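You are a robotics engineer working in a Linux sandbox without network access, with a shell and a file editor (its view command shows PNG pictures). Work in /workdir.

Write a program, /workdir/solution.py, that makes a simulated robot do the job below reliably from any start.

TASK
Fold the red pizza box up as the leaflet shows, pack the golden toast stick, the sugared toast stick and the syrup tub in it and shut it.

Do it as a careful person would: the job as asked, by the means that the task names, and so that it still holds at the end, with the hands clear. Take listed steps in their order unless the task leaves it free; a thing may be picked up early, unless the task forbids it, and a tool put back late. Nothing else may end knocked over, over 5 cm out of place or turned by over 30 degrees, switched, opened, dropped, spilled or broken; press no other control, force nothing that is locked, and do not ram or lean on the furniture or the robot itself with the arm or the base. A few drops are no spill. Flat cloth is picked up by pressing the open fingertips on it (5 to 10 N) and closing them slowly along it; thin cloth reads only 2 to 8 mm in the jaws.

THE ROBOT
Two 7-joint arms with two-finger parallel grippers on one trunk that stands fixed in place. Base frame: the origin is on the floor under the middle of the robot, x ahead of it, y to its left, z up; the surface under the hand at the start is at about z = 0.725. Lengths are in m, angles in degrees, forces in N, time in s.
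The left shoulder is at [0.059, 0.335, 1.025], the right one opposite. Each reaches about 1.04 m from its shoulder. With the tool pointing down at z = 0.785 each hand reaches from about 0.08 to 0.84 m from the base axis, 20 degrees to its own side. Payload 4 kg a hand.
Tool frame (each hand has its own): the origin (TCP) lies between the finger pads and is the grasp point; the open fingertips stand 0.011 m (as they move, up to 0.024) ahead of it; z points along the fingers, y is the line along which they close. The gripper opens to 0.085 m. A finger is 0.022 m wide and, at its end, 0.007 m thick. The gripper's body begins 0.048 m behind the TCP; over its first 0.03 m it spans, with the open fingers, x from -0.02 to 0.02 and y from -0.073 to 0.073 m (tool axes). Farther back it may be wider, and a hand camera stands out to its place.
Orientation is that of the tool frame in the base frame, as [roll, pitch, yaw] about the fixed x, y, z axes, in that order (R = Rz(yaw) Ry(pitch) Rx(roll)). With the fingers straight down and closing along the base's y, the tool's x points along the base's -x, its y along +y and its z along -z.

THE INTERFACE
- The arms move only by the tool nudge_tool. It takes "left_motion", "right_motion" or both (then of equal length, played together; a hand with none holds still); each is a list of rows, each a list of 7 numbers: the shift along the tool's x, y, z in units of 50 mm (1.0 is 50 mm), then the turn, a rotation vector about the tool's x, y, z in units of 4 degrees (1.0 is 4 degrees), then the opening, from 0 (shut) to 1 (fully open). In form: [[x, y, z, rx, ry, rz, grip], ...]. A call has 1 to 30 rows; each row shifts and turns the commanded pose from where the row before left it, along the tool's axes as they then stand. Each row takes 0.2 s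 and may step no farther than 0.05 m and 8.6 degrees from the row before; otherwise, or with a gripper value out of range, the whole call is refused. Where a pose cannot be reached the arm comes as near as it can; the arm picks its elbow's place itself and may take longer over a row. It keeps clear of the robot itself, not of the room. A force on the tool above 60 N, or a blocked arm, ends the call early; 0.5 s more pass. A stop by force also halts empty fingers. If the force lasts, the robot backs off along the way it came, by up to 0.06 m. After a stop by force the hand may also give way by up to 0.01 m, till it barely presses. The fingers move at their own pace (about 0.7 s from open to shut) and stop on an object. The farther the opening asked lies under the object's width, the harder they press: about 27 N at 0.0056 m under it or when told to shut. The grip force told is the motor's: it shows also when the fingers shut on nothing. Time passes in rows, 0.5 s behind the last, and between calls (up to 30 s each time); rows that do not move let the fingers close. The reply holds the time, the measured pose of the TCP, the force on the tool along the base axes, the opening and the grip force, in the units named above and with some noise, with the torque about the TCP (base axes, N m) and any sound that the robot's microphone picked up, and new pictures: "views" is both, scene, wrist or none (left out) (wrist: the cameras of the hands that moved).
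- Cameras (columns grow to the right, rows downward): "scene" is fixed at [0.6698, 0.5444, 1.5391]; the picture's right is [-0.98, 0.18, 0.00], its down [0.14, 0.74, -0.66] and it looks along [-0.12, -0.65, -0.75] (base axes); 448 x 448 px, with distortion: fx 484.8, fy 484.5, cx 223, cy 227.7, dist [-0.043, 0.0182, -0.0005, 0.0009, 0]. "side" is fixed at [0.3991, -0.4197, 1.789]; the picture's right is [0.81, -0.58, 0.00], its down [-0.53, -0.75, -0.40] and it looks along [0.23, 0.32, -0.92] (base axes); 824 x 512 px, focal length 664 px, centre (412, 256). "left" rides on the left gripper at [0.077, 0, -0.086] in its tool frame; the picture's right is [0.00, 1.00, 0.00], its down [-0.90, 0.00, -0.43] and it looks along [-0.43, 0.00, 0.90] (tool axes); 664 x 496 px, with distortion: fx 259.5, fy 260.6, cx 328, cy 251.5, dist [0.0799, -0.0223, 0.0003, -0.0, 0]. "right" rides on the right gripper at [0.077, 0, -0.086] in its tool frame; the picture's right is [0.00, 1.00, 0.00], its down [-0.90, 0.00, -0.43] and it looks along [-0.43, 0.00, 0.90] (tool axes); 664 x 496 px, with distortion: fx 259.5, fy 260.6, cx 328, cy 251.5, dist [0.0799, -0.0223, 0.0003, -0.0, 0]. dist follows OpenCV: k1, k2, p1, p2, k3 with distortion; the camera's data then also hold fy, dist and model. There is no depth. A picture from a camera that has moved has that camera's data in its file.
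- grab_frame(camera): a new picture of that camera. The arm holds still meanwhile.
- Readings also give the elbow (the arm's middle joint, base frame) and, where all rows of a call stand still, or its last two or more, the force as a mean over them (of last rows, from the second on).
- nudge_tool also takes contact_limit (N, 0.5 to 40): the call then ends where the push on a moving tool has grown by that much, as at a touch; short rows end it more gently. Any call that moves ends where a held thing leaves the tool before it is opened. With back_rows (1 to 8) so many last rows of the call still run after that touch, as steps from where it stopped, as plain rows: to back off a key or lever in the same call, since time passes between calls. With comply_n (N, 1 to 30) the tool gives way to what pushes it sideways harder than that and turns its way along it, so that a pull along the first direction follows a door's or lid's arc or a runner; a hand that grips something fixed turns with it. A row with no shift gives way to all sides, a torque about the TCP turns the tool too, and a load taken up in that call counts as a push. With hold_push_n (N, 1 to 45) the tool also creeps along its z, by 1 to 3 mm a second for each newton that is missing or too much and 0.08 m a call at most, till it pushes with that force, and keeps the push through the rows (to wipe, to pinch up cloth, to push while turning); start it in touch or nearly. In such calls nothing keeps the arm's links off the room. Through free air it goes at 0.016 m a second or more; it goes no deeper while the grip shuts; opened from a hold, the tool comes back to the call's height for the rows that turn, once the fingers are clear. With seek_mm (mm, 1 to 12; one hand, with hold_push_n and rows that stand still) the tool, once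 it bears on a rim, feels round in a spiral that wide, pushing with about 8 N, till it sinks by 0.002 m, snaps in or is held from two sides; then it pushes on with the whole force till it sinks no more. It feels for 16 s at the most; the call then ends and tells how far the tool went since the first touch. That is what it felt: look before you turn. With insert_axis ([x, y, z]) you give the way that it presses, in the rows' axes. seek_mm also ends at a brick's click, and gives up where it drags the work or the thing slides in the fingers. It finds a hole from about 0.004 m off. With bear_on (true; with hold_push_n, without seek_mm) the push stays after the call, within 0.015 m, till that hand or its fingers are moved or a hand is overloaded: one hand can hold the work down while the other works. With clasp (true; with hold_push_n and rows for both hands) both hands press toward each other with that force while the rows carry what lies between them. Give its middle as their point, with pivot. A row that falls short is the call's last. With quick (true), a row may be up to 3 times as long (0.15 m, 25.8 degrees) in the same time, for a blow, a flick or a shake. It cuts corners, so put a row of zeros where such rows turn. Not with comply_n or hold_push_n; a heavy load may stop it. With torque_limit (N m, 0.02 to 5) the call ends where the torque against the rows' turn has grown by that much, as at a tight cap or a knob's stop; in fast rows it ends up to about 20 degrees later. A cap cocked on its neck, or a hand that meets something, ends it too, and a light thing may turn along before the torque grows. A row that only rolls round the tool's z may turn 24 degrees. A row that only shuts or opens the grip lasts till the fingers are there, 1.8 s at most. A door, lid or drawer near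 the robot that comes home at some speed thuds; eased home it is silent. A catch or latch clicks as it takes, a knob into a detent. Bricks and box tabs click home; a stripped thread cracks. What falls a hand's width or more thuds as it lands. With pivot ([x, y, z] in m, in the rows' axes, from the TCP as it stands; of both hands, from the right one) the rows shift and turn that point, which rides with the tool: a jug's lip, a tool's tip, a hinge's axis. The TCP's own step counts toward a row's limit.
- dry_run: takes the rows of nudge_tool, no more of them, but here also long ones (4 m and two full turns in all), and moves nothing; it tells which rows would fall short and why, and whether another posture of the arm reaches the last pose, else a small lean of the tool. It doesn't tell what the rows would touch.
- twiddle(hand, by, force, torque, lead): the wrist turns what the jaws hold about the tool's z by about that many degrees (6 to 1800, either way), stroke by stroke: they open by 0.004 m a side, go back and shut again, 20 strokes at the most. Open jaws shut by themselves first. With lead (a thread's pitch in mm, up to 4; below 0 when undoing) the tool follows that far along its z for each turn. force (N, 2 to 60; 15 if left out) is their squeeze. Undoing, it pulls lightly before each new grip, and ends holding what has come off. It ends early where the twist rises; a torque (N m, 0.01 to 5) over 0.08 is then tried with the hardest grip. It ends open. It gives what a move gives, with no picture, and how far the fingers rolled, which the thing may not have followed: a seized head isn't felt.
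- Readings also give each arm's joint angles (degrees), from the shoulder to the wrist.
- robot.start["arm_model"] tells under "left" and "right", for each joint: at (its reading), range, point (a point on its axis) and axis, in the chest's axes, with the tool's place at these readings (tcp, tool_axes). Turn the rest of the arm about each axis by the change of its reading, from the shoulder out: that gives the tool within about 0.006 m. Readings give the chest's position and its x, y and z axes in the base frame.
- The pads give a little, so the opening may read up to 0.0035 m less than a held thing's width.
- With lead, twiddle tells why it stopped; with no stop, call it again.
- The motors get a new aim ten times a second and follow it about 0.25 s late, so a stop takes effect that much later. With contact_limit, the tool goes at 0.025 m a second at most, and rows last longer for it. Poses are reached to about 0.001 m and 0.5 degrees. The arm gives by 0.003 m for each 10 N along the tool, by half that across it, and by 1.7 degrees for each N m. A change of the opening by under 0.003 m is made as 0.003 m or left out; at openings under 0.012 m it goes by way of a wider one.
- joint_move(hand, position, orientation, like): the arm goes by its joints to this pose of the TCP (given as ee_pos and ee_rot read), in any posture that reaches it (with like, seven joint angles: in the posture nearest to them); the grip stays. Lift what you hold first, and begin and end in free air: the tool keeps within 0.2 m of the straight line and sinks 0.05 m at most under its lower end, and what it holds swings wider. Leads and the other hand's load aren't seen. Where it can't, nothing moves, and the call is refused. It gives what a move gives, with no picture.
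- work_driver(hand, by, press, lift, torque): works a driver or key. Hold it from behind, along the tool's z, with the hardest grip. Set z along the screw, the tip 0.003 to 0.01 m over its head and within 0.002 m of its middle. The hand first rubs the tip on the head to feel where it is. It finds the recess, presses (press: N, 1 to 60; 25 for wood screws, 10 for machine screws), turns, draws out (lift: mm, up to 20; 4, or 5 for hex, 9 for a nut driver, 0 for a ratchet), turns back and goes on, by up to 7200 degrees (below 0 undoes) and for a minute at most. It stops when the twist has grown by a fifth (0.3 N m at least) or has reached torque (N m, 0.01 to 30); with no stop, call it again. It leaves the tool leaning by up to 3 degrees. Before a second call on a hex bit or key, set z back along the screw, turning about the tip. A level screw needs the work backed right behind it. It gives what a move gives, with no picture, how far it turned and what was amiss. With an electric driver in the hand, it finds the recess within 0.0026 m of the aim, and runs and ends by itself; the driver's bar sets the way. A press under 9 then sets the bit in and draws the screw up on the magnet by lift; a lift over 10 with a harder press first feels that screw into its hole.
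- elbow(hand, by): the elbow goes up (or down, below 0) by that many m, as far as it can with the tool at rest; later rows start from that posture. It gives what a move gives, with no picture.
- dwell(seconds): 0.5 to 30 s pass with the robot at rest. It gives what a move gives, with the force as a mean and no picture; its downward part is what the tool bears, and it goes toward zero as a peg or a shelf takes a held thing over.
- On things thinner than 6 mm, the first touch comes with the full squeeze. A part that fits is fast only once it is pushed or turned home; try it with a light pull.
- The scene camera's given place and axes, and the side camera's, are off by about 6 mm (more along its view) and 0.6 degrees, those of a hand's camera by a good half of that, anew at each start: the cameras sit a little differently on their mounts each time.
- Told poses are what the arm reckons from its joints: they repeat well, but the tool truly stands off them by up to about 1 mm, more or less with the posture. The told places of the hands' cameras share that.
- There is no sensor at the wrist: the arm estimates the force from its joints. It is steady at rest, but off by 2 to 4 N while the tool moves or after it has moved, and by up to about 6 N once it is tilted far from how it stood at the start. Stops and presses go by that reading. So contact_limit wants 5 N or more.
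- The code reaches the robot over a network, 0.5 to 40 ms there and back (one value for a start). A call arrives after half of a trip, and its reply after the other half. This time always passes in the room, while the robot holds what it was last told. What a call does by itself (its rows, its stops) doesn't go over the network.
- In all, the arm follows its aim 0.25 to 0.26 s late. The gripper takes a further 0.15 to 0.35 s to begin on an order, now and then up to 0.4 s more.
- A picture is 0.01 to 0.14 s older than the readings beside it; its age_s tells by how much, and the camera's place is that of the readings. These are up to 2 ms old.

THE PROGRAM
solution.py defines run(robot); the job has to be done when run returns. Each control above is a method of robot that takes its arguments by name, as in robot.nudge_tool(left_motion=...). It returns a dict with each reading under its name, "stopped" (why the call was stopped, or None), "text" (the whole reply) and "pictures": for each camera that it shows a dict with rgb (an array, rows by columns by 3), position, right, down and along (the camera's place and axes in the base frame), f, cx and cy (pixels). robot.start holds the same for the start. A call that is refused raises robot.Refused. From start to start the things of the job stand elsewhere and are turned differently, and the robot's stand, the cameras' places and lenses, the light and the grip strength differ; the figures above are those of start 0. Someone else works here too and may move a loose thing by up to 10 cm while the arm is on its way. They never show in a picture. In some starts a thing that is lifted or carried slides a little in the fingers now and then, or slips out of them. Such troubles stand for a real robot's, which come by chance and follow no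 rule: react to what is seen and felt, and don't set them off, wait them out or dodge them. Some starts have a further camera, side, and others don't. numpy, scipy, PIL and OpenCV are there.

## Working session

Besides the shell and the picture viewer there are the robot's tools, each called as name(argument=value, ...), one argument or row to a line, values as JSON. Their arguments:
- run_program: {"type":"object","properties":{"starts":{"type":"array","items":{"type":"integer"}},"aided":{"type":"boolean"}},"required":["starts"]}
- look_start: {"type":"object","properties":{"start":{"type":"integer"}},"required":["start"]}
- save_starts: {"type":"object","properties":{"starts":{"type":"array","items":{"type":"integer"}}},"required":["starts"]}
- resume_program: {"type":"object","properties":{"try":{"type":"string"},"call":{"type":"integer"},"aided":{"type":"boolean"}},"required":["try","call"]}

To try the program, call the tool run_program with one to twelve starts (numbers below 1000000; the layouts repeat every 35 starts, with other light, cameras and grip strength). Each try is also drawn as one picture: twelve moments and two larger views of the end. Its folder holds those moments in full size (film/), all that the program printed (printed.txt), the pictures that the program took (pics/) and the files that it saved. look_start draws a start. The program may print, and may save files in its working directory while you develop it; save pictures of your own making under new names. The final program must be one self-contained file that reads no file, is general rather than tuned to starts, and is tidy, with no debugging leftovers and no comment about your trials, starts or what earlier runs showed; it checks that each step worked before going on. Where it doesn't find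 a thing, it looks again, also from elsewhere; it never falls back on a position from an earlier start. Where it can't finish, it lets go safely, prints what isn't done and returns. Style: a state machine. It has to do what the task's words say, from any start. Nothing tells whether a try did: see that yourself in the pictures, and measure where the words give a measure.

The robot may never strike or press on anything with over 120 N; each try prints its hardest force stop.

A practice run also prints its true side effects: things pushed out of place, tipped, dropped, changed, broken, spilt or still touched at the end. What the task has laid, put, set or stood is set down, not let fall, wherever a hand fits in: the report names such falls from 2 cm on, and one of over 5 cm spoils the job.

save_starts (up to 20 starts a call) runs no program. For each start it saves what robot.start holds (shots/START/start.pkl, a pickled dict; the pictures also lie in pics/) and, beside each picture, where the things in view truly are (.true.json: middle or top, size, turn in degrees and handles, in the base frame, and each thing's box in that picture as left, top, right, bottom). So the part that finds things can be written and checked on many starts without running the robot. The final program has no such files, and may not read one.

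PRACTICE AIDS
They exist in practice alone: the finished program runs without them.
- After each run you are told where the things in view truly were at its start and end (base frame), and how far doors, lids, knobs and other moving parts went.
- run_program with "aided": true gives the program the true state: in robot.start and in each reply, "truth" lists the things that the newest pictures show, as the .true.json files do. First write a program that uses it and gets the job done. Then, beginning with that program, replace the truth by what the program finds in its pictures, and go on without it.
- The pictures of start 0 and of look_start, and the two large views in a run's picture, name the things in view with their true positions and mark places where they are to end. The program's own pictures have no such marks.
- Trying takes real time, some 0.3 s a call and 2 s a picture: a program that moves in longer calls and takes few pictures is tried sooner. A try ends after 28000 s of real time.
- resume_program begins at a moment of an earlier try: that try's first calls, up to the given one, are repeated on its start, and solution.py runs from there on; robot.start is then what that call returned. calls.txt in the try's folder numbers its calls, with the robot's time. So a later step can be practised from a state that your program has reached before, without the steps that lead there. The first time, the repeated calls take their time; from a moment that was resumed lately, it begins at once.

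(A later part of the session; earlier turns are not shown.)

```bash
cd /workdir && sed -n 850,1270p solution.py
```

```text
                return at_edge(hinge, (width - 5) * cosd(a) + 1.5 * sind(a), width * sind(a) - 13)
            r = width - 13
            return at_edge(hinge, r * cosd(a) + 1.5 * sind(a), 1.5 + r * sind(a) - 1.5 * cosd(a),
                           np.interp(a, (100, 150), (0, 8)))

        arms = self.arms
        arms.move('right', [at_edge(hinge, width + r, z) for r, z in ((6, 70), (6, 25), (5, 3), (-3, 3))], step=20)
        arms.move('right', [arc(a) for a in np.linspace(20, angle, 14)] + [arc(angle)] * 25)
        arms.move('right', [arc(a) for a in np.linspace(angle, 85, 5)]
                  + [at_edge(hinge, 12, width - 12), at_edge(hinge, 14, 80)])

    def crease(self, panel, crease, width, angle, spot, expected):
        """Crease one flat panel with the right hand, the left one pinning the card beside it."""
        self.attempt(f'folding the {panel}')
        self.pin('left', spot, PRY_HOLD, lambda frame: at_edge(frame.sub(*crease), 20, 110))
        self.look('right', [panel])
        if self.card.state[panel] < 16:
            self.pry('right', self.card.frame.sub(*crease), width)
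            self.look('right', [panel])
        if self.card.state[panel] > 5:
            self.overfold(self.card.frame.sub(*crease), width, angle)
            self.card.state[panel] = expected

    def tuck_ear(self, hand, s, t):
        """Swing the ear on side `s` at end `t` round its upright crease, far past square."""
        frame = self.card.frame
        lean = 12 * (hand == 'left' and s < 0)

        def at(x, y, z):
            return frame.pose((x * s, y * t, z), 180, lean, -70)

        def behind(e, z=14, r=42):
            face = heading(e)
            clearance = 1.5 + 11 * abs(face[0]) + 6.5 * abs(face[1])
            return at(*((79, 78.5, 0) + r * heading(e + 90) + clearance * face)[:2], z)

        self.arms.move(hand, [at(118, 80, 85), at(118, 80, 14), behind(-45, r=35), behind(-30, r=35)]
                       + [behind(e) for e in range(-15, 156, 10)] + [behind(155)] * 17)
        self.arms.move(hand, [behind(e) for e in range(155, 59, -15)] + [behind(60), behind(60, 85)])
        if t < 0:
            self.arms.move(hand, [at(120, 60, 85), at(120, 60, 35)])
            self.arms.move(hand, [at(x, 60, 35) for x in (105, 95, 88, 82, 100)] + [at(105, 60, 85)], step=20)

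    # ------------------------------------------------------------ the states

    def survey(self):
        """Find the flat blank and the slate."""
        arms, card = self.arms, self.card
        tries = self.attempt('finding the blank and the slate', 5)
        if tries > 1:
            x = (480, 380, 560, 480)[tries - 2]
            arms.station(ROOM.pose((x, 200, 300), 180, width=OPEN), ROOM.pose((x, -200, 300), 180, width=OPEN))
        views = [arms.view(camera) for camera in ('right', 'left', 'scene')]
        self.slate = find_slate(views)
        arms.home()
        if card.search(views, (600, -150), 250, range(0, 360, 4)) < 1 or not self.slate:
            return self.survey
        card.fit(views[:2])
        y = self.clear_of_slate(310, -210)
        self.turning_place, self.work_place = ROOM.out((TURNING_X, y, 0)), Frame(WORK_X, y + BLANK_MIDDLE, WORK_YAW)
        return self.calibrate

    def calibrate(self):
        """Learn from four views of the flat blank how the hand cameras sit on their mounts."""
        arms, card, views = self.arms, self.card, []
        spot = card.frame.out((0, 35, 170 - TABLE))
        for hand, x, y, camera in (('right', -45, 0, 0), ('right', 45, 0, 180),
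                                   ('left', -45, 30, 0), ('left', 20, 50, 200)):
            arms.station(**{hand: ROOM.pose(spot + (x, y, 0), camera, width=OPEN)})
            views.append(arms.view(hand))
        card.fit(views, mounts=[arms.mounts[hand] for hand in HANDS], reaches=(26, 20, 14, 10, 7, 5, 4, 3))
        if all(found > 4 * missed for found, missed in map(card.agreement, views)):
            return self.fold_sides
        for mount in arms.mounts.values():
            mount[:] = 0
        return self.survey

    def fold_sides(self):
        """The side that faces the right arm comes first, since the box is turned by it."""
        self.ready(0, self.worked(SIDE_PANELS))
        yaw = self.card.frame.yaw
        for s in sorted(SIDES, key=lambda s: abs(wrap(yaw + 90 - 90 * s + 50))):
            panel, outward = f'{SIDES[s]} side', wrap(yaw + 90 - 90 * s, -50)
            if self.card.state[panel] < 76:
                away = np.clip(90, outward + 90, outward + 270) - yaw
                self.crease(panel, (76.5 * s, 5, 90 - 90 * s), 51, 152, (-38 * s, -10, away, 30, away), 82)
                return self.fold_sides
        return self.fold_ears

    def fold_ears(self):
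        ears = {(s, t): f'{SIDES[s]} {ENDS[t]} ear' for t in (1, -1) for s in (1, -1)}
        self.ready(0, [*ears.values(), *SIDE_PANELS])
        for t, hand, spot in ((1, 'right', (0, -30, -90, 30, -90)), (-1, 'left', (0, 35, 90, 20, 90))):
            sides = [s for s in (1, -1) if self.card.state[ears[s, t]] < 70]
            if sides:
                self.attempt(f'folding the {ENDS[t]} ears')
                self.pin(OTHER[hand], spot, 18, lambda frame: frame.pose((45, 122 * t, 110), 180))
                for s in sides:
                    self.tuck_ear(hand, s, t)
                    self.card.state[ears[s, t]] = 88
                return self.fold_ears
        return self.raise_front

    def raise_front(self):
        """Lift the front wall's far edge and push the wall upright; it springs back half-way."""
        arms, card = self.arms, self.card
        self.ready(-70, FRONT_PANELS)
        if card.state['front wall'] > 26:
            return self.roll_front
        self.attempt('raising the front wall')
        self.pin('right', (0, 30, 90, 20, 90), PRY_HOLD, lambda frame: at_edge(frame.sub(0, -137, -90), -20, 130))
        if 2 * card.state['front wall'] + card.state['inner wall'] < 16:
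            self.look('left')
            self.pry('left', card.frame.sub(0, -137, -90), 51)
        self.look('left', FRONT_PANELS)
        hinge = card.frame.sub(0, -81.5, -90)

        def arc(a):
            return at_edge(hinge, np.interp(a, (10, 70, 105), (99, 98, 90)) * cosd(a),
                           np.interp(a, (10, 70, 105), (104, 102, 100)) * sind(a) - 12)

        arms.move('left', [at_edge(hinge, r, z) for r, z in ((114, 110), (114, 25), (113, 3), (103, 3))], step=25)
        arms.move('left', [arc(a) for a in np.arange(7.5, 106, 7.5)])
        arms.move('left', [arc(90), arc(75), at_edge(hinge, 70, 90), at_edge(hinge, 75, 130)])
        card.state.update({'front wall': 38, 'inner wall': 22})
        return self.roll_front

    def roll_front(self):
        """Roll the inner wall down over the ears, pinch it to the front wall and press till both tabs click home."""
        arms, card = self.arms, self.card
        self.ready(-70, FRONT_PANELS)
        if card.state['front wall'] <= 26:
            return self.raise_front
        self.attempt('getting at the front wall', 8)

        def inner_finger(frame, y, z, lean=20, width=66, outward=0):
            return frame.pose((42, y, z), 0, np.hypot(lean, outward), bearing((outward, -lean)), width, (0, -width / 2))

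        def on_inner_wall(wall, roll):
            angles, lengths = np.array([wall, wall + roll / 4, wall + roll]), np.array([51.5, 7, 36])
            return (-81.5 - lengths @ cosd(angles) - 1.5 * sind(angles[2]),
                    1.5 + lengths @ sind(angles) - 1.5 * cosd(angles[2]))

        self.pin('right', (0, 30, 90, 20, 90), 22, lambda frame: inner_finger(frame, -185, 130))
        frame, arms.clicks = card.frame, 0
        card.state.update({'front wall': 52, 'wall top': 20, 'inner wall': 66})
        if self.attempt('rolling the front wall') == 1:
            rolled = ((45, 35), (60, 35), (75, 35), (88, 40), (90, 55), (90, 70), (90, 85))
            approach = [(-185, 72), *(on_inner_wall(*angles) for angles in rolled)]
            closing = [(-45, 59, 20, -99), (-45, 58, 20, -91)]
        else:  # a wall that has been rolled before stays hooked over, and is taken between the wide open fingers
            approach = [(y, z, 45, OPEN) for y, z in ((-85, 130), (-82, 90), (-25, 92))]
            closing = [(-42, 78, 40, -85), (-47, 68, 32, -85), (-47, 58, 22, -85)]
        arms.move('left', [inner_finger(frame, *place) for place in approach])
        for y, z, lean, outer in closing + [(-45, 51, 18, -86), (-48, 41, 15, -86), (-53, 32, 11, -86),
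                                            (-59, 25, 6, -86), (-66, 20, 2, -85)]:
            arms.move('left', [inner_finger(frame, y, z, lean, (y - outer) / cosd(lean), max(0, 15 - lean / 1.2))] * 2)
            if arms.force('left')[2] > 26:
                raise Snag('the inner wall has caught on the ears')
        self.latch(frame)
        if arms.clicks >= 2:
            card.state.update({'front wall': 89, 'wall top': 88, 'inner wall': 92},
                              **{name: 89 for name in PANELS if 'side' in name or 'front ear' in name})
        return self.check_tray

    def latch(self, frame):
        """The right hand bears on the wall's top while the pinching left one draws the inner wall down."""
        arms = self.arms

        def pinch(z, width=0):
            return frame.pose((42, -78, z), 0, 15, 0, width)

        def on_top(z, y=-76):
            return frame.pose((-52, y, z), 90, 22, 160)

        arms.move('left', [pinch(17)] * 10)
        if not 3 < arms.opening('left') < 32:
            raise Snag('the pinch has not closed on the front wall')
        arms.move('right', [arms.aim['right'].above(70), on_top(80, 0), on_top(80), on_top(66)], step=30)
        z = 46
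        arms.move('right', [on_top(z)], step=4)
        for force in (34, 40, 45):
            if arms.clicks < 2:
                z = max(22, z - 0.5 * max(0, force - arms.force('right')[2]))
                arms.move('right', [on_top(z)], step=4)
            for poses in ([pinch(k) for k in (13, 9, 5, 1, -3)], [pinch(17, 14)] * 3, [pinch(17)] * 3):
                if arms.clicks < 2:
                    arms.move('left', poses)
        slack = arms.measured('left')
        arms.move('left', [slack] + [slack.but(width=34)] * 3)
        arms.go(left=[arms.aim['left'].above(100)], right=[on_top(70), on_top(100, 30)])

    def check_tray(self):
        self.inspect(-20, ['front wall'] if self.arms.clicks >= 2 else FRONT_PANELS[::-1])
        if self.arms.clicks < 2 or abs(self.card.state['front wall'] - 90) > 10:
            return self.roll_front
        self.work_place = Frame(WORK_X, self.clear_of_slate(125, -60), WORK_YAW)
        return self.crease_lid

    def crease_lid(self):
        """Crease the lid's flap and wings while it lies flat, so that they can be tucked in later."""
        self.ready(200, self.worked(('flap', 'left wing', 'right wing')))
        if self.card.state['flap'] < 42:
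            self.crease('flap', (0, 286, 90), 42, 100, (0, 170, 180, 30, -75), 55)
            return self.crease_lid
        for s, name in SIDES.items():
            if self.card.state[f'{name} wing'] < 88:
                spot = (-36 * s, 192, 90 + 90 * s, 33, -77.5 - 12.5 * s)
                self.crease(f'{name} wing', (71.5 * s, 205, 90 - 90 * s), 43.5, 168, spot, 95)
                return self.crease_lid
        return self.raise_back

    def raise_back(self):
        """Take the lid by a wing and stand the back wall upright; it springs back to a slope."""
        arms, card = self.arms, self.card
        self.ready(150, LID_PANELS, 230)
        slope = card.state['back wall']
        if slope > 22:
            return self.pack
        self.attempt('raising the back wall')

        def on_wing(frame, a, width=0, up=0):
            tip = (-70, 81.5 + 142 * cosd(a) - 20 * sind(a), 1.5 + 142 * sind(a) + 20 * cosd(a) + up)
            return frame.pose(tip, 90, a / 3.2, -90, width)

        self.pin('left', (-5, 22, 0, 29, -45), 28, lambda frame: on_wing(frame, slope, 34, 90))
        frame = card.frame
        arms.move('right', [on_wing(frame, slope, 34)] + [on_wing(frame, slope)] * 4)
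        arms.move('right', [on_wing(frame, a) for a in [*np.linspace(slope, 92, 16)] + [92] * 22], step=25)
        arms.move('right', [on_wing(frame, a) for a in (80, 70, 60, 50, 44)] + [on_wing(frame, 44, 34)] * 4
                  + [on_wing(frame, 44, 34, 110)])
        card.state['back wall'] = 33
        return self.raise_back

    def pack(self):
        """Lay the next thing in its berth, and see that it is there."""
        food = next((food for food in self.food if not food.packed), None)
        if not food:
            return self.shut
        tries = self.attempt(f'packing the {food.name}', 6)
        self.spot(food)
        if not self.in_berth(food):
            self.pick(food, perched=tries > 1 and self.gauge(food))
            self.lay(food)
        self.arms.station(left=self.card.frame.pose((0, -40, 130), 90, width=OPEN))
        food.packed = food.find(self.look('left'), self.card.frame, (66, 66), CLEAR) and self.in_berth(food)
        return self.pack

    def shut(self):
        """Push the lid over from behind; the left hand steadies the tray and then steers the flap in."""
        arms, card = self.arms, self.card
        self.inspect(100 * cosd(card.state['back wall']), LID_PANELS, 240)
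        wall, lid, flap = (card.state[panel] for panel in LID_PANELS)
        if wall > 78 and wall + lid > 173 and flap > 35:
            return None
        self.attempt('shutting the lid', 3)
        frame = card.frame
        flap_root, flap_end = frame.into(card.locate(np.array(['flap'] * 2), np.array([(0, 286, 0.), (0, 328, 0.)])))
        rear = max(flap_root[1], flap_end[1], 130) + 24
        slope = bearing(flap_root[1:] - (81.5, 0))

        def pusher(y, z, lean):
            return frame.pose((0, y, z), 180, lean, 90, OPEN, (0, -46))

        def backer(y, z, lean=45, width=0):
            return frame.pose((0, y, z), 180, lean, 90, width, (0, width / 2))

        def steerer(y, z, lean=0):
            return frame.pose((0, y, z), -90, lean, -90, at=(-11, 0))

        def behind(a):
            lean = np.interp(a, (45, 90), (8, 32))
            u = max(a, 90 - lean)
            return pusher(86.5 + 207 * cosd(a) - 22 * cosd(u), 207 * sind(a) - 22 * sind(u), lean)

        def on_lid(e, r, lean=32):
            return pusher(81.5 - r * cosd(e) + np.interp(e, (30, 90), (2, 8)) * sind(e),
                          53 + r * sind(e) + 2 * cosd(e), lean)

        if lid < 28:
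            start = pusher(rear, 240, 8), pusher(rear, flap_root[2] - 30, 8)
            raising = [behind(a) for a in np.linspace(min(slope - 4, 85), 92, 9)]
            lowering = [on_lid(e, r) for e, r in ((85, 100), (75, 72), (62, 66), (50, 67), (42, 68), (34, 69),
                                                  (27, 70), (20, 71))]
        else:  # a lid that has been bent before gives too soon, so one finger stands the wall up and backs it
            start = backer(rear, 240), backer(rear, 24)
            raising = [backer(90 + 46 * cosd(a), max(24, 46 * sind(a) - 4)) for a in range(30, 91, 6)]
            lowering = [backer(*place) for place in ((90, 49), (88, 49, 45, 15), (87, 48, 45, 35), (87, 44, 42, 60),
                                                     (87, 38, 36, OPEN)) for _ in range(3)] + [on_lid(20, 75)]
        arms.station(steerer(-95, 110, 35), start[0])
        arms.go(left=[steerer(-95, 42, 35), steerer(-84, 42, 35)], right=[start[1]], step=30)
        arms.move('right', raising, step=25)
        arms.move('right', lowering, step=10, contact_limit=30)
        arms.move('left', [steerer(-115, 45, 35), steerer(-112, 66)], step=25)
        arms.move('left', [steerer(y, z) for y, z in ((-98, 66), (-90, 62), (-82, 59), (-74, 58), (-68, 58))], step=5)
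        arms.move('right', [on_lid(e, 76, 16 + 0.8 * e) for e in (15, 10, 6)], step=3)
        arms.move('left', [steerer(-110, 62)])
        arms.move('right', [on_lid(-1.5, 76, 18)] * 22, step=3)
        arms.move('right', [arms.aim['right'].but(frame.R @ shift) for shift in ((0, 10, 30), (0, 30, 130))], step=15)
        return self.check_lid

    def check_lid(self):
        """A lid whose flap has gone in stays shut; any other springs half open."""
        card, merits = self.card, {}
        self.arms.station(right=ROOM.pose(card.frame.origin + (-45, 0, 240 - TABLE), 0, width=OPEN))
        view = self.arms.view('right')
        for angles in [(88, 92, 88)] + [(wall, 50, 50) for wall in range(30, 72, 3)]:
            card.state.update(zip(LID_PANELS, angles))
            merits[angles] = card.merit(view)
        card.state.update(zip(LID_PANELS, max(merits, key=merits.get)))
        return self.shut

    # ------------------------------------------------------------ handling the food

    def in_berth(self, food):
        """Whether the thing lies in the tray where it belongs, clear of the walls."""
        ends = [(side * (food.length - food.width) / 2, 0, 0) for side in (-1, 1)]
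        x, y, _ = self.card.frame.into(food.frame.out(ends)).T
        return np.abs(x - food.berth - food.push).max() < 11 and np.abs(y).max() + food.width / 2 < 68

    def grasp(self, food, z, width):
        """The left hand astride the thing, its camera toward the box and its lower fingertip `z` over the floor."""
        yaw = 270 if food.round else wrap(2 * food.frame.yaw, 540) / 2
        pose = Frame(*food.frame.origin[:2], yaw).pose((0, 0, food.floor + z), 0, width=width)
        pose = self.arms.within_reach('left', pose)
        return pose.but((0, 0, (width / 2 + 7) * abs(pose.R[2, 1]) + 11 * abs(pose.R[2, 0])))

    def spot(self, food):
        """Find the thing with the left hand's camera: where it was last, on the slate, or round about."""
        centre = food.frame or self.slate
        areas = ((centre, (30, 30)), (self.slate, SLATE_HALVES), (centre, (150, 150)), (self.slate, (220, 180)))
        lookouts = ((0, 50, 170, 270), (45, 0, 200, 180), (-45, 0, 260, 360), (0, -60, 260, 270))
        for contrast, (x, y, z, camera) in product((CLEAR, FAINT), lookouts):
            self.arms.station(left=ROOM.pose(centre.origin + (x, y, z - TABLE), camera, width=OPEN))
            view = self.arms.view('left')
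            if any(food.find(view, *area, contrast) for area in areas[food.frame is None:]):
                return
        raise Trouble(f'the {food.name} is not to be found')

    def gauge(self, food):
        """A thing that fell may lean on a wall. Sight its middle from two sides, and tell whether it lies high."""
        over, eyes, rays, yaws = self.grasp(food, 150, OPEN), [], [], []
        for side in (-60, 60):
            self.arms.move('left', [over.but(over.R @ (-45, side, 0))])
            view = self.arms.view('left')
            if not food.find(view, food.frame, (30, 30), FAINT):
                return False
            eyes.append(view.camera()[0])
            rays.append(food.frame.out((0, 0, food.floor + food.seen_at)) - eyes[-1])
            yaws.append(food.frame.yaw)
        depths = np.linalg.lstsq(np.c_[rays[0], -rays[1]], eyes[1] - eyes[0], None)[0]
        x, y, z = np.mean(eyes + depths[:, None] * rays, 0) - (0, 0, TABLE + food.seen_at)
        food.frame = Frame(x, y, yaws[0] + wrap(2 * (yaws[1] - yaws[0])) / 4)
        if z > food.floor + 10:
            food.floor = z
        return food.floor == z

    def pick(self, food, perched):
        """Look once more from close by, then close on the thing by steps, so that it is held but not dented."""
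        arms, wide = self.arms, food.width + 14
        arms.move('left', [self.grasp(food, 160, wide), self.grasp(food, 65, wide)])
        if not perched and not food.find(arms.view('left'), food.frame, (14, 14), FAINT):
            raise Snag(f'the {food.name} is not where it was')
        arms.move('left', [self.grasp(food, 33, wide)])
        arms.move('left', [self.grasp(food, 3, wide)], step=2, contact_limit=30 if perched else 6)
        for width in range(food.grip, food.grip - 9, -1):
            arms.move('left', [self.grasp(food, 3, width + 4)] * 3 + [self.grasp(food, 3, width)] * 5)
            if arms.squeeze('left') > 2:
                self.held = food
                return
        raise Snag(f'the fingers closed on nothing at the {food.name}')

    def carry(self, poses, **options):
        """Move what the left hand holds; if it slips, note where to look for it."""
        try:
            self.arms.move('left', poses, carrying=True, **options)
        finally:
            if self.arms.squeeze('left') < 0.6:
                food, self.held = self.held, None
                food.frame, food.floor = Frame(*self.arms.measured('left').p[:2], 0), CARD
        if not self.held:
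            raise Snag('the food slipped')

    def lay(self, food):
        """Carry the thing low to the tray, lift it over the wall and set it down in its berth."""
        arms, width, high = self.arms, self.arms.aim['left'].width, max(72, food.floor + 64)

        def over(y, z, opening=width, x=food.berth):
            return self.card.frame.pose((x, y, z), 180 if food.round else 90, width=opening)

        self.carry([self.grasp(food, z, width) for z in (10, 40)], step=20)
        far = self.card.frame.into(food.frame.origin)[1] < -160
        rise = [over(-150, 48), over(-140, high)] if far else [arms.aim['left'].above(high)]
        self.carry(rise + [over(0, high)], step=30, spin=6)
        self.look('left')
        self.carry([over(0, z) for z in (high, 30, 12, 6.5, 6.5)], step=15)
        x, free = food.berth + food.push, food.width + 6
        if food.push:
            self.carry([over(0, 6.5, x=x)], step=5)
        arms.move('left', [over(0, 6.5, free, x)] * 4 + [over(0, 35, free, x), over(0, 100, free, x)], step=25)
        food.frame, food.floor, self.held = self.card.frame.sub(x, 0, 90), CARD, None

    def put_back(self):
        """Return what the left hand holds to where it was taken from."""
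        arms, food, self.held = self.arms, self.held, None
        if food:
            poses = [self.grasp(food, z, arms.aim['left'].width) for z in (66, 15, 3, 3)]
            arms.move('left', [arms.aim['left'].above(72)] + poses, step=20)


def run(robot):
    job = Job(robot)
    try:
        job.run()
        print('The box is folded, packed and shut.')
    except Trouble as trouble:
        job.let_go()
        print(f'Stopped: {trouble}. Not done: {", ".join(job.undone())}.')
```

run_program(
  starts=[100,101,102,103,104,105],
  aided=false,
)

```text
start 100: the program ran to its end; ended at 732 s after 388 calls; force stops 0; side effects: none; picture: runs/067_start100/film.png
truly, at the start (base frame, m): red pizza box middle [0.544, -0.132, 0.726], turned -145.0 degrees; golden toast stick middle [0.645, 0.232, 0.743], turned 141.0 degrees; red pizza box inside top [0.545, -0.134, 0.728], turned -145.0 degrees; sugared toast stick middle [0.604, 0.188, 0.743], turned 132.0 degrees; syrup tub middle [0.559, 0.141, 0.747], turned 137.0 degrees; purple straw middle [0.57, 0.35, 0.8], turned 0.0 degrees; yellow straw middle [0.62, 0.35, 0.8], turned 0.0 degrees; green straw middle [0.67, 0.35, 0.8], turned 0.0 degrees; red pizza box front wall middle [0.483, -0.044, 0.726], turned to -0.0 degrees (shut 90.0, open 0.0); red pizza box right side middle [0.46, -0.191, 0.726], turned to -0.0 degrees (shut 90.0, open 0.0); serving slate middle [0.6, 0.185, 0.729], turned 137.0 degrees; red pizza box left side middle [0.628, -0.074, 0.726], turned to -0.0 degrees (shut 90.0, open 0.0); red pizza box wall top middle [0.466, -0.021, 0.726], turned to -0.0 degrees (shut 90.0, open 0.0); red pizza box back wall middle [0.605, -0.221, 0.726], turned to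 -0.0 degrees (shut 90.0, open 0.0); red pizza box right front ear middle [0.399, -0.102, 0.726], turned to -0.0 degrees (shut 90.0, open 0.0); red pizza box left front ear middle [0.566, 0.014, 0.726], turned to -0.0 degrees (shut 90.0, open 0.0)
truly, at the end (base frame, m): red pizza box middle [0.514, -0.06, 0.726], turned 179.0 degrees; golden toast stick middle [0.562, -0.064, 0.738], turned 88.0 degrees; red pizza box inside top [0.514, -0.062, 0.728], turned 179.0 degrees; sugared toast stick middle [0.519, -0.061, 0.738], turned 89.0 degrees; syrup tub middle [0.475, -0.06, 0.742], turned -134.0 degrees; red pizza box lid middle [0.514, -0.066, 0.776], turned to 91.7 degrees (shut 90.0, open 0.0); red pizza box right lid wing middle [0.444, -0.062, 0.757], turned to 97.1 degrees (shut 90.0, open 0.0); red pizza box wall top middle [0.515, 0.018, 0.778], turned to 88.4 degrees (shut 90.0, open 0.0); red pizza box right side middle [0.437, -0.059, 0.752], turned to 89.3 degrees (shut 90.0, open 0.0); purple straw middle [0.57, 0.35, 0.8], turned 0.0 degrees; red pizza box right back ear middle [0.464, -0.138, 0.752], turned to 89.5 degrees (shut 90.0, open 0.0); red pizza box back wall middle [0.512, -0.142, 0.752], turned to 89.1 degrees (shut 90.0, open 0.0); red pizza box lid flap middle [0.515, 0.011, 0.754], turned to 88.3 degrees (shut 90.0, open 0.0); red pizza box right front ear middle [0.467, 0.019, 0.752], turned to 89.6 degrees (shut 90.0, open 0.0); red pizza box inner wall middle [0.515, 0.014, 0.752], turned to 90.8 degrees (shut 90.0, open 0.0); red pizza box front wall middle [0.515, 0.021, 0.752], turned to 89.4 degrees (shut 90.0, open 0.0)
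truly, parts that move: red pizza box front wall turns from 90 (shut) to 0 (open) degrees: -0 at the start, -0 to 90.6 on the way, 89.4 at the end; red pizza box right side turns from 90 (shut) to 0 (open) degrees: -0 at the start, -0 to 145.5 on the way, 89.3 at the end; red pizza box left side turns from 90 (shut) to 0 (open) degrees: -0 at the start, -0 to 141 on the way, 89.3 at the end; red pizza box wall top turns from 90 (shut) to 0 (open) degrees: -0 at the start, -0 to 90.2 on the way, 88.4 at the end; red pizza box back wall turns from 90 (shut) to 0 (open) degrees: -0 at the start, -1.5 to 90.5 on the way, 89.1 at the end; red pizza box right front ear turns from 90 (shut) to 0 (open) degrees: -0 at the start, -25.7 to 153.4 on the way, 89.6 at the end; red pizza box left front ear turns from 90 (shut) to 0 (open) degrees: -0 at the start, -13.2 to 152.7 on the way, 89.6 at the end; red pizza box right back ear turns from 90 (shut) to 0 (open) degrees: 0 at the start, -25.6 to 162.6 on the way, 89.5 at the end
The box is folded, packed and shut.

start 101: the program ran to its end; ended at 719 s after 391 calls; force stops 0; side effects: none; picture: runs/067_start101/film.png
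truly, at the start (base frame, m): red pizza box middle [0.661, -0.167, 0.726], turned -175.0 degrees; golden toast stick middle [0.671, 0.149, 0.743], turned -79.0 degrees; red pizza box inside top [0.661, -0.168, 0.728], turned -175.0 degrees; sugared toast stick middle [0.731, 0.157, 0.743], turned -88.0 degrees; syrup tub middle [0.795, 0.165, 0.747], turned -83.0 degrees; purple straw middle [0.67, 0.3, 0.8], turned 0.0 degrees; yellow straw middle [0.72, 0.3, 0.8], turned 0.0 degrees; purple straw cap middle [0.655, 0.37, 0.735], turned -90.0 degrees; green straw middle [0.77, 0.3, 0.8], turned 0.0 degrees; red pizza box right side middle [0.559, -0.175, 0.726], turned to -0.0 degrees (shut 90.0, open 0.0); purple beaker lid middle [0.625, 0.455, 0.735], turned -90.0 degrees; straw holder middle [0.72, 0.3, 0.741], turned 0.0 degrees; red pizza box right front ear middle [0.551, -0.068, 0.726], turned to -0.0 degrees (shut 90.0, open 0.0); green straw cap middle [0.72, 0.37, 0.735], turned -90.0 degrees; red pizza box right back ear middle [0.568, -0.281, 0.726], turned to 0.0 degrees (shut 90.0, open 0.0); serving slate middle [0.736, 0.157, 0.729], turned -83.0 degrees
truly, at the end (base frame, m): red pizza box middle [0.514, -0.065, 0.726], turned 178.0 degrees; golden toast stick middle [0.561, -0.067, 0.738], turned -94.0 degrees; red pizza box inside top [0.514, -0.066, 0.728], turned 178.0 degrees; sugared toast stick middle [0.518, -0.063, 0.738], turned -92.0 degrees; syrup tub middle [0.475, -0.064, 0.742], turned 7.0 degrees; red pizza box lid middle [0.514, -0.072, 0.779], turned to 91.6 degrees (shut 90.0, open 0.0); red pizza box right lid wing middle [0.444, -0.066, 0.759], turned to 96.3 degrees (shut 90.0, open 0.0); red pizza box wall top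 middle [0.517, 0.014, 0.778], turned to 89.5 degrees (shut 90.0, open 0.0); red pizza box right side middle [0.438, -0.062, 0.752], turned to 89.2 degrees (shut 90.0, open 0.0); red pizza box right back ear middle [0.463, -0.141, 0.752], turned to 89.4 degrees (shut 90.0, open 0.0); red pizza box lid flap middle [0.517, 0.006, 0.759], turned to 87.9 degrees (shut 90.0, open 0.0); red pizza box right front ear middle [0.47, 0.015, 0.752], turned to 89.6 degrees (shut 90.0, open 0.0); red pizza box back wall middle [0.511, -0.147, 0.752], turned to 87.5 degrees (shut 90.0, open 0.0); red pizza box inner wall middle [0.517, 0.01, 0.752], turned to 89.7 degrees (shut 90.0, open 0.0); red pizza box front wall middle [0.517, 0.017, 0.752], turned to 89.4 degrees (shut 90.0, open 0.0); red pizza box left lid wing middle [0.586, -0.071, 0.759], turned to 91.7 degrees (shut 90.0, open 0.0)
truly, parts that move: red pizza box right side turns from 90 (shut) to 0 (open) degrees: -0 at the start, -0 to 143.7 on the way, 89.2 at the end; red pizza box right front ear turns from 90 (shut) to 0 (open) degrees: -0 at the start, -20.7 to 154.7 on the way, 89.6 at the end; red pizza box right back ear turns from 90 (shut) to 0 (open) degrees: 0 at the start, -20.7 to 159.9 on the way, 89.4 at the end; red pizza box right lid wing turns from 90 (shut) to 0 (open) degrees: 0 at the start, 0 to 164.8 on the way, 96.3 at the end; red pizza box back wall turns from 90 (shut) to 0 (open) degrees: -0 at the start, -1.4 to 90.6 on the way, 87.5 at the end; red pizza box front wall turns from 90 (shut) to 0 (open) degrees: -0 at the start, -0.2 to 90.8 on the way, 89.4 at the end; red pizza box left side turns from 90 (shut) to 0 (open) degrees: -0 at the start, -0 to 141.5 on the way, 89.5 at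 the end; red pizza box left back ear turns from 90 (shut) to 0 (open) degrees: 0 at the start, -14.3 to 149.8 on the way, 89.4 at the end
The box is folded, packed and shut.

start 102: the program ran to its end; ended at 722 s after 384 calls; force stops 0; side effects: none; picture: runs/067_start102/film.png
truly, at the start (base frame, m): red pizza box middle [0.525, -0.084, 0.726], turned 66.0 degrees; golden toast stick middle [0.581, 0.173, 0.743], turned -94.0 degrees; red pizza box inside top [0.524, -0.083, 0.728], turned 66.0 degrees; sugared toast stick middle [0.64, 0.165, 0.743], turned -103.0 degrees; syrup tub middle [0.705, 0.156, 0.747], turned -98.0 degrees; red pizza box left side middle [0.484, -0.177, 0.726], turned to -0.0 degrees (shut 90.0, open 0.0); red pizza box left front ear middle [0.582, -0.221, 0.726], turned to -0.0 degrees (shut 90.0, open 0.0); purple straw middle [0.62, 0.3, 0.8], turned 0.0 degrees; red pizza box front wall middle [0.623, -0.127, 0.726], turned to -0.0 degrees (shut 90.0, open 0.0); red pizza box left back ear middle [0.386, -0.133, 0.726], turned to 0.0 degrees (shut 90.0, open 0.0); red pizza box wall top middle [0.65, -0.139, 0.726], turned to -0.0 degrees (shut 90.0, open 0.0); yellow straw middle [0.67, 0.3, 0.8], turned 0.0 degrees; red pizza box back wall middle [0.427, -0.04, 0.726], turned to -0.0 degrees (shut 90.0, open 0.0); red pizza box inner wall middle [0.676, -0.151, 0.726], turned to -0.0 degrees (shut 90.0, open 0.0); red pizza box right side middle [0.567, 0.01, 0.726], turned to -0.0 degrees (shut 90.0, open 0.0); red pizza box right front ear middle [0.665, -0.034, 0.726], turned to -0.0 degrees (shut 90.0, open 0.0)
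truly, at the end (base frame, m): red pizza box middle [0.512, -0.065, 0.726], turned 179.0 degrees; golden toast stick middle [0.562, -0.067, 0.738], turned -93.0 degrees; red pizza box inside top [0.512, -0.067, 0.728], turned 179.0 degrees; sugared toast stick middle [0.518, -0.065, 0.738], turned -91.0 degrees; syrup tub middle [0.476, -0.066, 0.742], turned -10.0 degrees; red pizza box lid middle [0.512, -0.071, 0.777], turned to 91.8 degrees (shut 90.0, open 0.0); red pizza box right lid wing middle [0.442, -0.066, 0.757], turned to 97.4 degrees (shut 90.0, open 0.0); red pizza box wall top middle [0.514, 0.013, 0.778], turned to 89.3 degrees (shut 90.0, open 0.0); red pizza box right side middle [0.435, -0.063, 0.752], turned to 89.3 degrees (shut 90.0, open 0.0); red pizza box right back ear middle [0.462, -0.142, 0.752], turned to 89.5 degrees (shut 90.0, open 0.0); red pizza box lid flap middle [0.514, 0.006, 0.755], turned to 88.2 degrees (shut 90.0, open 0.0); red pizza box back wall middle [0.51, -0.147, 0.752], turned to 88.7 degrees (shut 90.0, open 0.0); red pizza box right front ear middle [0.466, 0.015, 0.752], turned to 89.6 degrees (shut 90.0, open 0.0); red pizza box inner wall middle [0.514, 0.01, 0.752], turned to 89.9 degrees (shut 90.0, open 0.0); red pizza box front wall middle [0.514, 0.017, 0.752], turned to 89.4 degrees (shut 90.0, open 0.0); red pizza box left lid wing middle [0.584, -0.07, 0.757], turned to 91.0 degrees (shut 90.0, open 0.0)
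truly, parts that move: red pizza box left side turns from 90 (shut) to 0 (open) degrees: -0 at the start, -0 to 144.9 on the way, 89.6 at the end; red pizza box left front ear turns from 90 (shut) to 0 (open) degrees: -0 at the start, -24 to 151.1 on the way, 89.6 at the end; red pizza box front wall turns from 90 (shut) to 0 (open) degrees: -0 at the start, -0 to 90.6 on the way, 89.4 at the end; red pizza box left back ear turns from 90 (shut) to 0 (open) degrees: 0 at the start, -24 to 149.1 on the way, 89.5 at the end; red pizza box wall top turns from 90 (shut) to 0 (open) degrees: -0 at the start, -0.1 to 91.3 on the way, 89.3 at the end; red pizza box back wall turns from 90 (shut) to 0 (open) degrees: -0 at the start, -1.5 to 90.6 on the way, 88.7 at the end; red pizza box inner wall turns from 90 (shut) to 0 (open) degrees: -0 at the start, -0 to 123.5 on the way, 89.9 at the end; red pizza box right side turns from 90 (shut) to 0 (open) degrees: -0 at the start, -0 to 145 on the way, 89.3 at the end
The box is folded, packed and shut.

start 103: the program ran to its end; ended at 742 s after 407 calls; force stops 0; side effects: none; picture: runs/067_start103/film.png
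truly, at the start (base frame, m): red pizza box middle [0.561, -0.149, 0.726], turned 157.0 degrees; golden toast stick middle [0.592, 0.138, 0.743], turned 111.0 degrees; red pizza box inside top [0.561, -0.15, 0.728], turned 157.0 degrees; sugared toast stick middle [0.535, 0.12, 0.743], turned 102.0 degrees; syrup tub middle [0.473, 0.1, 0.747], turned 107.0 degrees; purple straw middle [0.57, 0.25, 0.8], turned 0.0 degrees; yellow straw middle [0.62, 0.25, 0.8], turned 0.0 degrees; green straw middle [0.67, 0.25, 0.8], turned 0.0 degrees; red pizza box right back ear middle [0.426, -0.208, 0.726], turned to 0.0 degrees (shut 90.0, open 0.0); red pizza box right side middle [0.467, -0.11, 0.726], turned to -0.0 degrees (shut 90.0, open 0.0); purple straw cap middle [0.555, 0.32, 0.735], turned -90.0 degrees; red pizza box back wall middle [0.52, -0.248, 0.726], turned to -0.0 degrees (shut 90.0, open 0.0); straw holder middle [0.62, 0.25, 0.741], turned 0.0 degrees; purple beaker lid middle [0.525, 0.405, 0.735], turned -90.0 degrees; red pizza box right lid wing middle [0.395, -0.31, 0.726], turned to 0.0 degrees (shut 90.0, open 0.0); green straw cap middle [0.62, 0.32, 0.735], turned -90.0 degrees
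truly, at the end (base frame, m): red pizza box middle [0.513, -0.09, 0.726], turned 179.0 degrees; golden toast stick middle [0.561, -0.094, 0.738], turned 87.0 degrees; red pizza box inside top [0.512, -0.092, 0.728], turned 179.0 degrees; sugared toast stick middle [0.518, -0.09, 0.738], turned 88.0 degrees; syrup tub middle [0.476, -0.089, 0.742], turned -165.0 degrees; red pizza box lid middle [0.512, -0.097, 0.777], turned to 91.9 degrees (shut 90.0, open 0.0); purple straw middle [0.57, 0.25, 0.8], turned 0.0 degrees; red pizza box right lid wing middle [0.442, -0.092, 0.758], turned to 95.6 degrees (shut 90.0, open 0.0); red pizza box wall top middle [0.514, -0.012, 0.778], turned to 88.2 degrees (shut 90.0, open 0.0); red pizza box right side middle [0.436, -0.089, 0.752], turned to 89.2 degrees (shut 90.0, open 0.0); red pizza box right back ear middle [0.462, -0.168, 0.752], turned to 89.5 degrees (shut 90.0, open 0.0); red pizza box lid flap middle [0.514, -0.02, 0.756], turned to 88.0 degrees (shut 90.0, open 0.0); red pizza box right front ear middle [0.467, -0.011, 0.752], turned to 89.6 degrees (shut 90.0, open 0.0); red pizza box back wall middle [0.51, -0.173, 0.752], turned to 88.2 degrees (shut 90.0, open 0.0); red pizza box inner wall middle [0.514, -0.016, 0.753], turned to 91.0 degrees (shut 90.0, open 0.0); yellow straw middle [0.62, 0.25, 0.8], turned 0.0 degrees
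truly, parts that move: red pizza box right back ear turns from 90 (shut) to 0 (open) degrees: 0 at the start, -23.6 to 158.8 on the way, 89.5 at the end; red pizza box right side turns from 90 (shut) to 0 (open) degrees: -0 at the start, -0 to 144.8 on the way, 89.2 at the end; red pizza box back wall turns from 90 (shut) to 0 (open) degrees: -0 at the start, -1.5 to 90.5 on the way, 88.2 at the end; red pizza box right lid wing turns from 90 (shut) to 0 (open) degrees: 0 at the start, 0 to 163.6 on the way, 95.6 at the end; red pizza box lid turns from 90 (shut) to 0 (open) degrees: 0 at the start, -0.6 to 91.9 on the way, 91.9 at the end; red pizza box left back ear turns from 90 (shut) to 0 (open) degrees: 0 at the start, -14.8 to 150.7 on the way, 89.5 at the end; red pizza box left side turns from 90 (shut) to 0 (open) degrees: -0 at the start, -0 to 141.7 on the way, 89.3 at the end; red pizza box front wall turns from 90 (shut) to 0 (open) degrees: -0 at the start, -0 to 90.6 on the way, 89.4 at the end
pack: stopped in row 10 (left hand): the force on the tool changed by as much as was asked; the commanded pose now lies on the row's line, as far along as the tool got
The box is folded, packed and shut.

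start 104: the program ran to its end; ended at 718 s after 383 calls; force stops 0; side effects: none; picture: runs/067_start104/film.png
truly, at the start (base frame, m): red pizza box middle [0.505, -0.013, 0.726], turned 99.0 degrees; golden toast stick middle [0.558, 0.221, 0.743], turned -68.0 degrees; red pizza box inside top [0.503, -0.013, 0.728], turned 99.0 degrees; sugared toast stick middle [0.615, 0.24, 0.743], turned -77.0 degrees; syrup tub middle [0.676, 0.261, 0.747], turned -72.0 degrees; red pizza box back wall middle [0.399, -0.03, 0.726], turned to -0.0 degrees (shut 90.0, open 0.0); red pizza box left back ear middle [0.416, -0.131, 0.726], turned to 0.0 degrees (shut 90.0, open 0.0); red pizza box left side middle [0.521, -0.114, 0.726], turned to -0.0 degrees (shut 90.0, open 0.0); red pizza box right back ear middle [0.383, 0.071, 0.726], turned to 0.0 degrees (shut 90.0, open 0.0); red pizza box right side middle [0.489, 0.088, 0.726], turned to -0.0 degrees (shut 90.0, open 0.0); red pizza box lid middle [0.298, -0.046, 0.726], turned to -0.0 degrees (shut 90.0, open 0.0); red pizza box left lid wing middle [0.31, -0.137, 0.726], turned to 0.0 degrees (shut 90.0, open 0.0); red pizza box front wall middle [0.611, 0.004, 0.726], turned to -0.0 degrees (shut 90.0, open 0.0); purple straw middle [0.57, 0.4, 0.8], turned 0.0 degrees; red pizza box left front ear middle [0.627, -0.097, 0.726], turned to -0.0 degrees (shut 90.0, open 0.0); red pizza box wall top middle [0.639, 0.008, 0.726], turned to -0.0 degrees (shut 90.0, open 0.0)
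truly, at the end (base frame, m): red pizza box middle [0.512, -0.065, 0.726], turned 179.0 degrees; golden toast stick middle [0.561, -0.067, 0.738], turned -92.0 degrees; red pizza box inside top [0.512, -0.066, 0.728], turned 179.0 degrees; sugared toast stick middle [0.517, -0.063, 0.738], turned -91.0 degrees; syrup tub middle [0.472, -0.066, 0.742], turned 17.0 degrees; red pizza box lid middle [0.511, -0.072, 0.777], turned to 92.2 degrees (shut 90.0, open 0.0); red pizza box right lid wing middle [0.442, -0.067, 0.758], turned to 96.4 degrees (shut 90.0, open 0.0); red pizza box wall top middle [0.513, 0.014, 0.778], turned to 88.6 degrees (shut 90.0, open 0.0); red pizza box right side middle [0.435, -0.063, 0.752], turned to 89.3 degrees (shut 90.0, open 0.0); red pizza box right back ear middle [0.462, -0.142, 0.752], turned to 89.4 degrees (shut 90.0, open 0.0); red pizza box lid flap middle [0.513, 0.006, 0.757], turned to 87.5 degrees (shut 90.0, open 0.0); red pizza box right front ear middle [0.466, 0.015, 0.752], turned to 89.6 degrees (shut 90.0, open 0.0); red pizza box back wall middle [0.51, -0.147, 0.752], turned to 87.8 degrees (shut 90.0, open 0.0); red pizza box inner wall middle [0.513, 0.01, 0.752], turned to 90.6 degrees (shut 90.0, open 0.0); red pizza box front wall middle [0.513, 0.017, 0.752], turned to 89.4 degrees (shut 90.0, open 0.0); red pizza box left lid wing middle [0.583, -0.07, 0.758], turned to 91.0 degrees (shut 90.0, open 0.0)
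truly, parts that move: red pizza box back wall turns from 90 (shut) to 0 (open) degrees: -0 at the start, -1.6 to 90.5 on the way, 87.8 at the end; red pizza box left back ear turns from 90 (shut) to 0 (open) degrees: 0 at the start, -23.4 to 149.9 on the way, 89.4 at the end; red pizza box left side turns from 90 (shut) to 0 (open) degrees: -0 at the start, -0 to 144.7 on the way, 89.2 at the end; red pizza box right back ear turns from 90 (shut) to 0 (open) degrees: 0 at the start, -23.3 to 161.6 on the way, 89.4 at the end; red pizza box right side turns from 90 (shut) to 0 (open) degrees: -0 at the start, -0 to 144.6 on the way, 89.3 at the end; red pizza box lid turns from 90 (shut) to 0 (open) degrees: -0 at the start, -0.9 to 92.2 on the way, 92.2 at the end; red pizza box left lid wing turns from 90 (shut) to 0 (open) degrees: 0 at the start, 0 to 164 on the way, 91 at the end; red pizza box front wall turns from 90 (shut) to 0 (open) degrees: -0 at the start, -0.2 to 90.6 on the way, 89.4 at the end
The box is folded, packed and shut.

start 105: the program ran to its end; ended at 723 s after 387 calls; force stops 0; side effects: none; picture: runs/067_start105/film.png
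truly, at the start (base frame, m): red pizza box middle [0.64, -0.221, 0.726], turned -154.0 degrees; golden toast stick middle [0.561, 0.08, 0.743], turned -30.0 degrees; red pizza box inside top [0.64, -0.222, 0.728], turned -154.0 degrees; sugared toast stick middle [0.595, 0.13, 0.743], turned -39.0 degrees; syrup tub middle [0.631, 0.184, 0.747], turned -34.0 degrees; purple straw middle [0.62, 0.3, 0.8], turned 0.0 degrees; red pizza box right front ear middle [0.501, -0.169, 0.726], turned to -0.0 degrees (shut 90.0, open 0.0); yellow straw middle [0.67, 0.3, 0.8], turned 0.0 degrees; serving slate middle [0.597, 0.134, 0.729], turned -34.0 degrees; red pizza box front wall middle [0.592, -0.124, 0.726], turned to -0.0 degrees (shut 90.0, open 0.0); red pizza box right side middle [0.548, -0.266, 0.726], turned to -0.0 degrees (shut 90.0, open 0.0); red pizza box wall top middle [0.58, -0.098, 0.726], turned to -0.0 degrees (shut 90.0, open 0.0); red pizza box inner wall middle [0.567, -0.073, 0.726], turned to 0.0 degrees (shut 90.0, open 0.0); green straw middle [0.72, 0.3, 0.8], turned 0.0 degrees; straw holder middle [0.67, 0.3, 0.741], turned 0.0 degrees; red pizza box left front ear middle [0.684, -0.079, 0.726], turned to -0.0 degrees (shut 90.0, open 0.0)
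truly, at the end (base frame, m): red pizza box middle [0.514, -0.085, 0.726], turned 178.0 degrees; golden toast stick middle [0.561, -0.088, 0.738], turned -93.0 degrees; red pizza box inside top [0.514, -0.086, 0.728], turned 178.0 degrees; sugared toast stick middle [0.518, -0.085, 0.738], turned -92.0 degrees; syrup tub middle [0.475, -0.084, 0.742], turned 54.0 degrees; red pizza box lid middle [0.514, -0.091, 0.777], turned to 92.1 degrees (shut 90.0, open 0.0); red pizza box right lid wing middle [0.444, -0.086, 0.757], turned to 96.2 degrees (shut 90.0, open 0.0); red pizza box wall top middle [0.516, -0.006, 0.778], turned to 88.9 degrees (shut 90.0, open 0.0); red pizza box right side middle [0.437, -0.082, 0.752], turned to 89.3 degrees (shut 90.0, open 0.0); red pizza box right back ear middle [0.463, -0.162, 0.752], turned to 89.5 degrees (shut 90.0, open 0.0); red pizza box lid flap middle [0.516, -0.014, 0.755], turned to 87.8 degrees (shut 90.0, open 0.0); red pizza box right front ear middle [0.469, -0.005, 0.752], turned to 89.6 degrees (shut 90.0, open 0.0); red pizza box back wall middle [0.511, -0.167, 0.752], turned to 88.3 degrees (shut 90.0, open 0.0); red pizza box inner wall middle [0.516, -0.01, 0.752], turned to 90.3 degrees (shut 90.0, open 0.0); red pizza box front wall middle [0.517, -0.003, 0.752], turned to 89.4 degrees (shut 90.0, open 0.0); red pizza box left lid wing middle [0.585, -0.09, 0.757], turned to 91.2 degrees (shut 90.0, open 0.0)
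truly, parts that move: red pizza box right front ear turns from 90 (shut) to 0 (open) degrees: -0 at the start, -24.3 to 154.4 on the way, 89.6 at the end; red pizza box front wall turns from 90 (shut) to 0 (open) degrees: -0 at the start, -0.2 to 90.6 on the way, 89.4 at the end; red pizza box right side turns from 90 (shut) to 0 (open) degrees: -0 at the start, -0 to 145 on the way, 89.3 at the end; red pizza box wall top turns from 90 (shut) to 0 (open) degrees: -0 at the start, -0 to 90.8 on the way, 88.9 at the end; red pizza box inner wall turns from 90 (shut) to 0 (open) degrees: 0 at the start, 0 to 121.5 on the way, 90.3 at the end; red pizza box left front ear turns from 90 (shut) to 0 (open) degrees: -0 at the start, -14.7 to 153.2 on the way, 89.6 at the end; red pizza box right back ear turns from 90 (shut) to 0 (open) degrees: 0 at the start, -24.2 to 158.9 on the way, 89.5 at the end; red pizza box back wall turns from 90 (shut) to 0 (open) degrees: -0 at the start, -1.4 to 90.5 on the way, 88.3 at the end
The box is folded, packed and shut.
```

View /workdir/runs/067_start103/film.png

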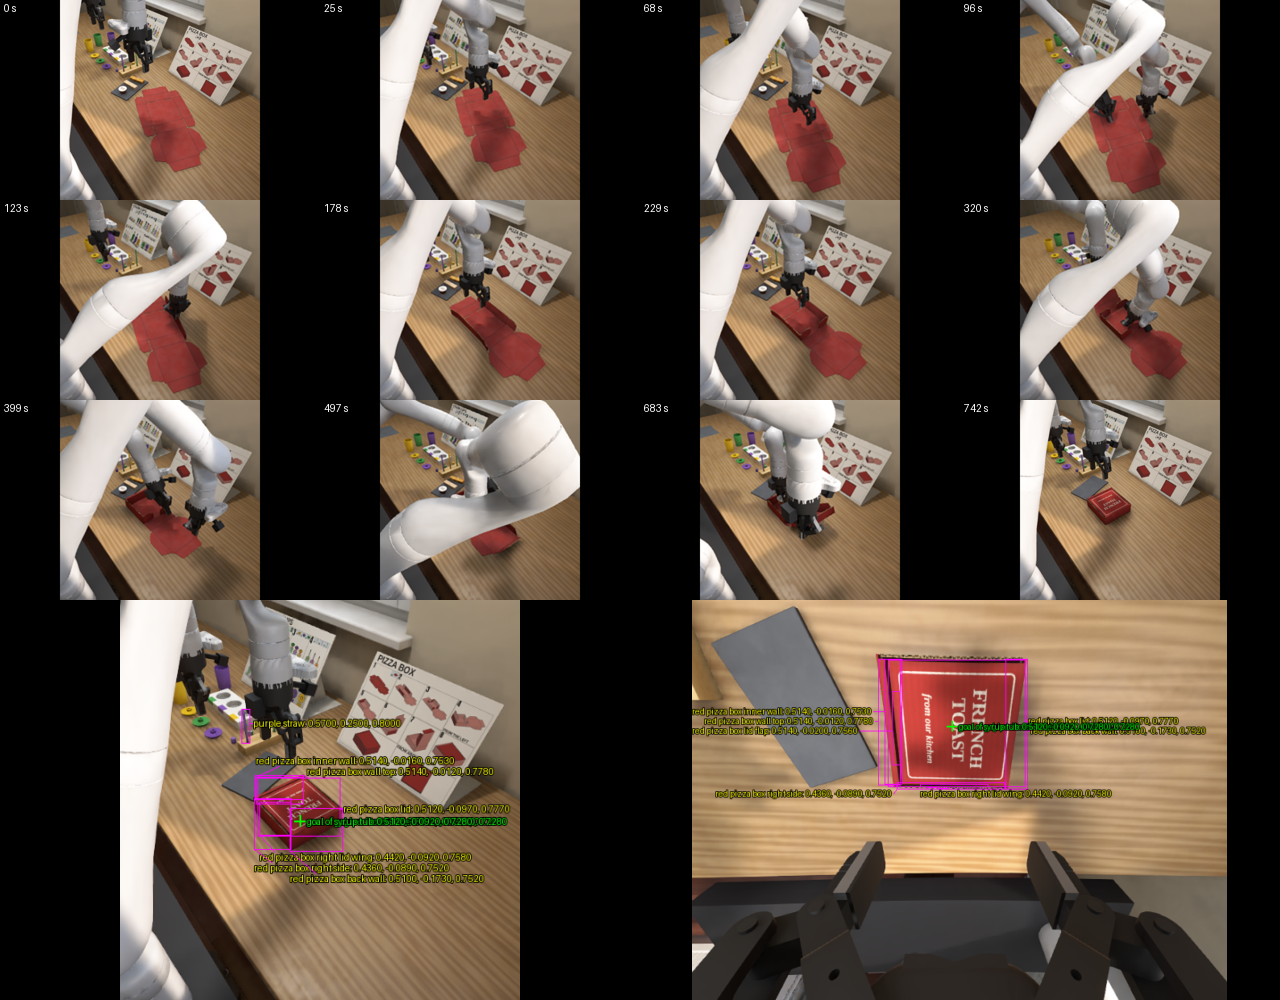

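```bash
cd /workdir && ls runs/067_start103 runs/067_start103/film && ls runs/067_start103/pics | tail -30 && grep -n -i "stopped" runs/067_start103/calls.txt | cut -c1-300 | head; tail -5 runs/067_start103/calls.txt | cut -c1-300; cp solution.py /workdir/dev/final_v1.py
```

```text
runs/067_start103:
calls.txt
film
film.png
pics
printed.txt
solution.py

runs/067_start103/film:
00_0s.png
01_25s.png
02_68s.png
03_96s.png
04_123s.png
05_178s.png
06_229s.png
07_320s.png
08_399s.png
09_497s.png
10_683s.png
11_742s.png
372_left.json
372_left.png
375_left.json
375_left.png
386_left.json
386_left.png
389_left.json
389_left.png
392_left.json
392_left.png
395_left.json
395_left.png
403_left.json
403_left.png
410_left.json
410_left.png
414_left.json
414_left.png
417_left.json
417_left.png
425_left.json
425_left.png
431_left.json
431_left.png
435_right.json
435_right.png
451_right.json
451_right.png
455_right.json
455_right.png
403 738.8 s grab_frame
404 740.0 s nudge_tool
405 741.4 s nudge_tool
406 742.1 s nudge_tool
407 742.1 s grab_frame
```

```bash
cd /workdir && ls runs/067_start103/pics/*left.png | tail -20; python3 - <<'E'
import glob, cv2, numpy as np
fs=sorted(glob.glob('runs/067_start103/pics/*_left.png'))[-15:]
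ims=[]
for f in fs:
    im=cv2.resize(cv2.imread(f),(398,298)); cv2.putText(im,f.split('/')[-1],(5,20),0,0.6,(0,255,0),2); ims.append(im)
while len(ims)%4: ims.append(np.zeros_like(ims[0]))
cv2.imwrite('tmp/a.jpg',np.vstack([np.hstack(ims[i:i+4]) for i in range(0,len(ims),4)]))
E
```

```text
runs/067_start103/pics/179_left.png
runs/067_start103/pics/182_left.png
runs/067_start103/pics/191_left.png
runs/067_start103/pics/204_left.png
runs/067_start103/pics/351_left.png
runs/067_start103/pics/354_left.png
runs/067_start103/pics/361_left.png
runs/067_start103/pics/367_left.png
runs/067_start103/pics/372_left.png
runs/067_start103/pics/375_left.png
runs/067_start103/pics/386_left.png
runs/067_start103/pics/389_left.png
runs/067_start103/pics/392_left.png
runs/067_start103/pics/395_left.png
runs/067_start103/pics/403_left.png
runs/067_start103/pics/410_left.png
runs/067_start103/pics/414_left.png
runs/067_start103/pics/417_left.png
runs/067_start103/pics/425_left.png
runs/067_start103/pics/431_left.png
```

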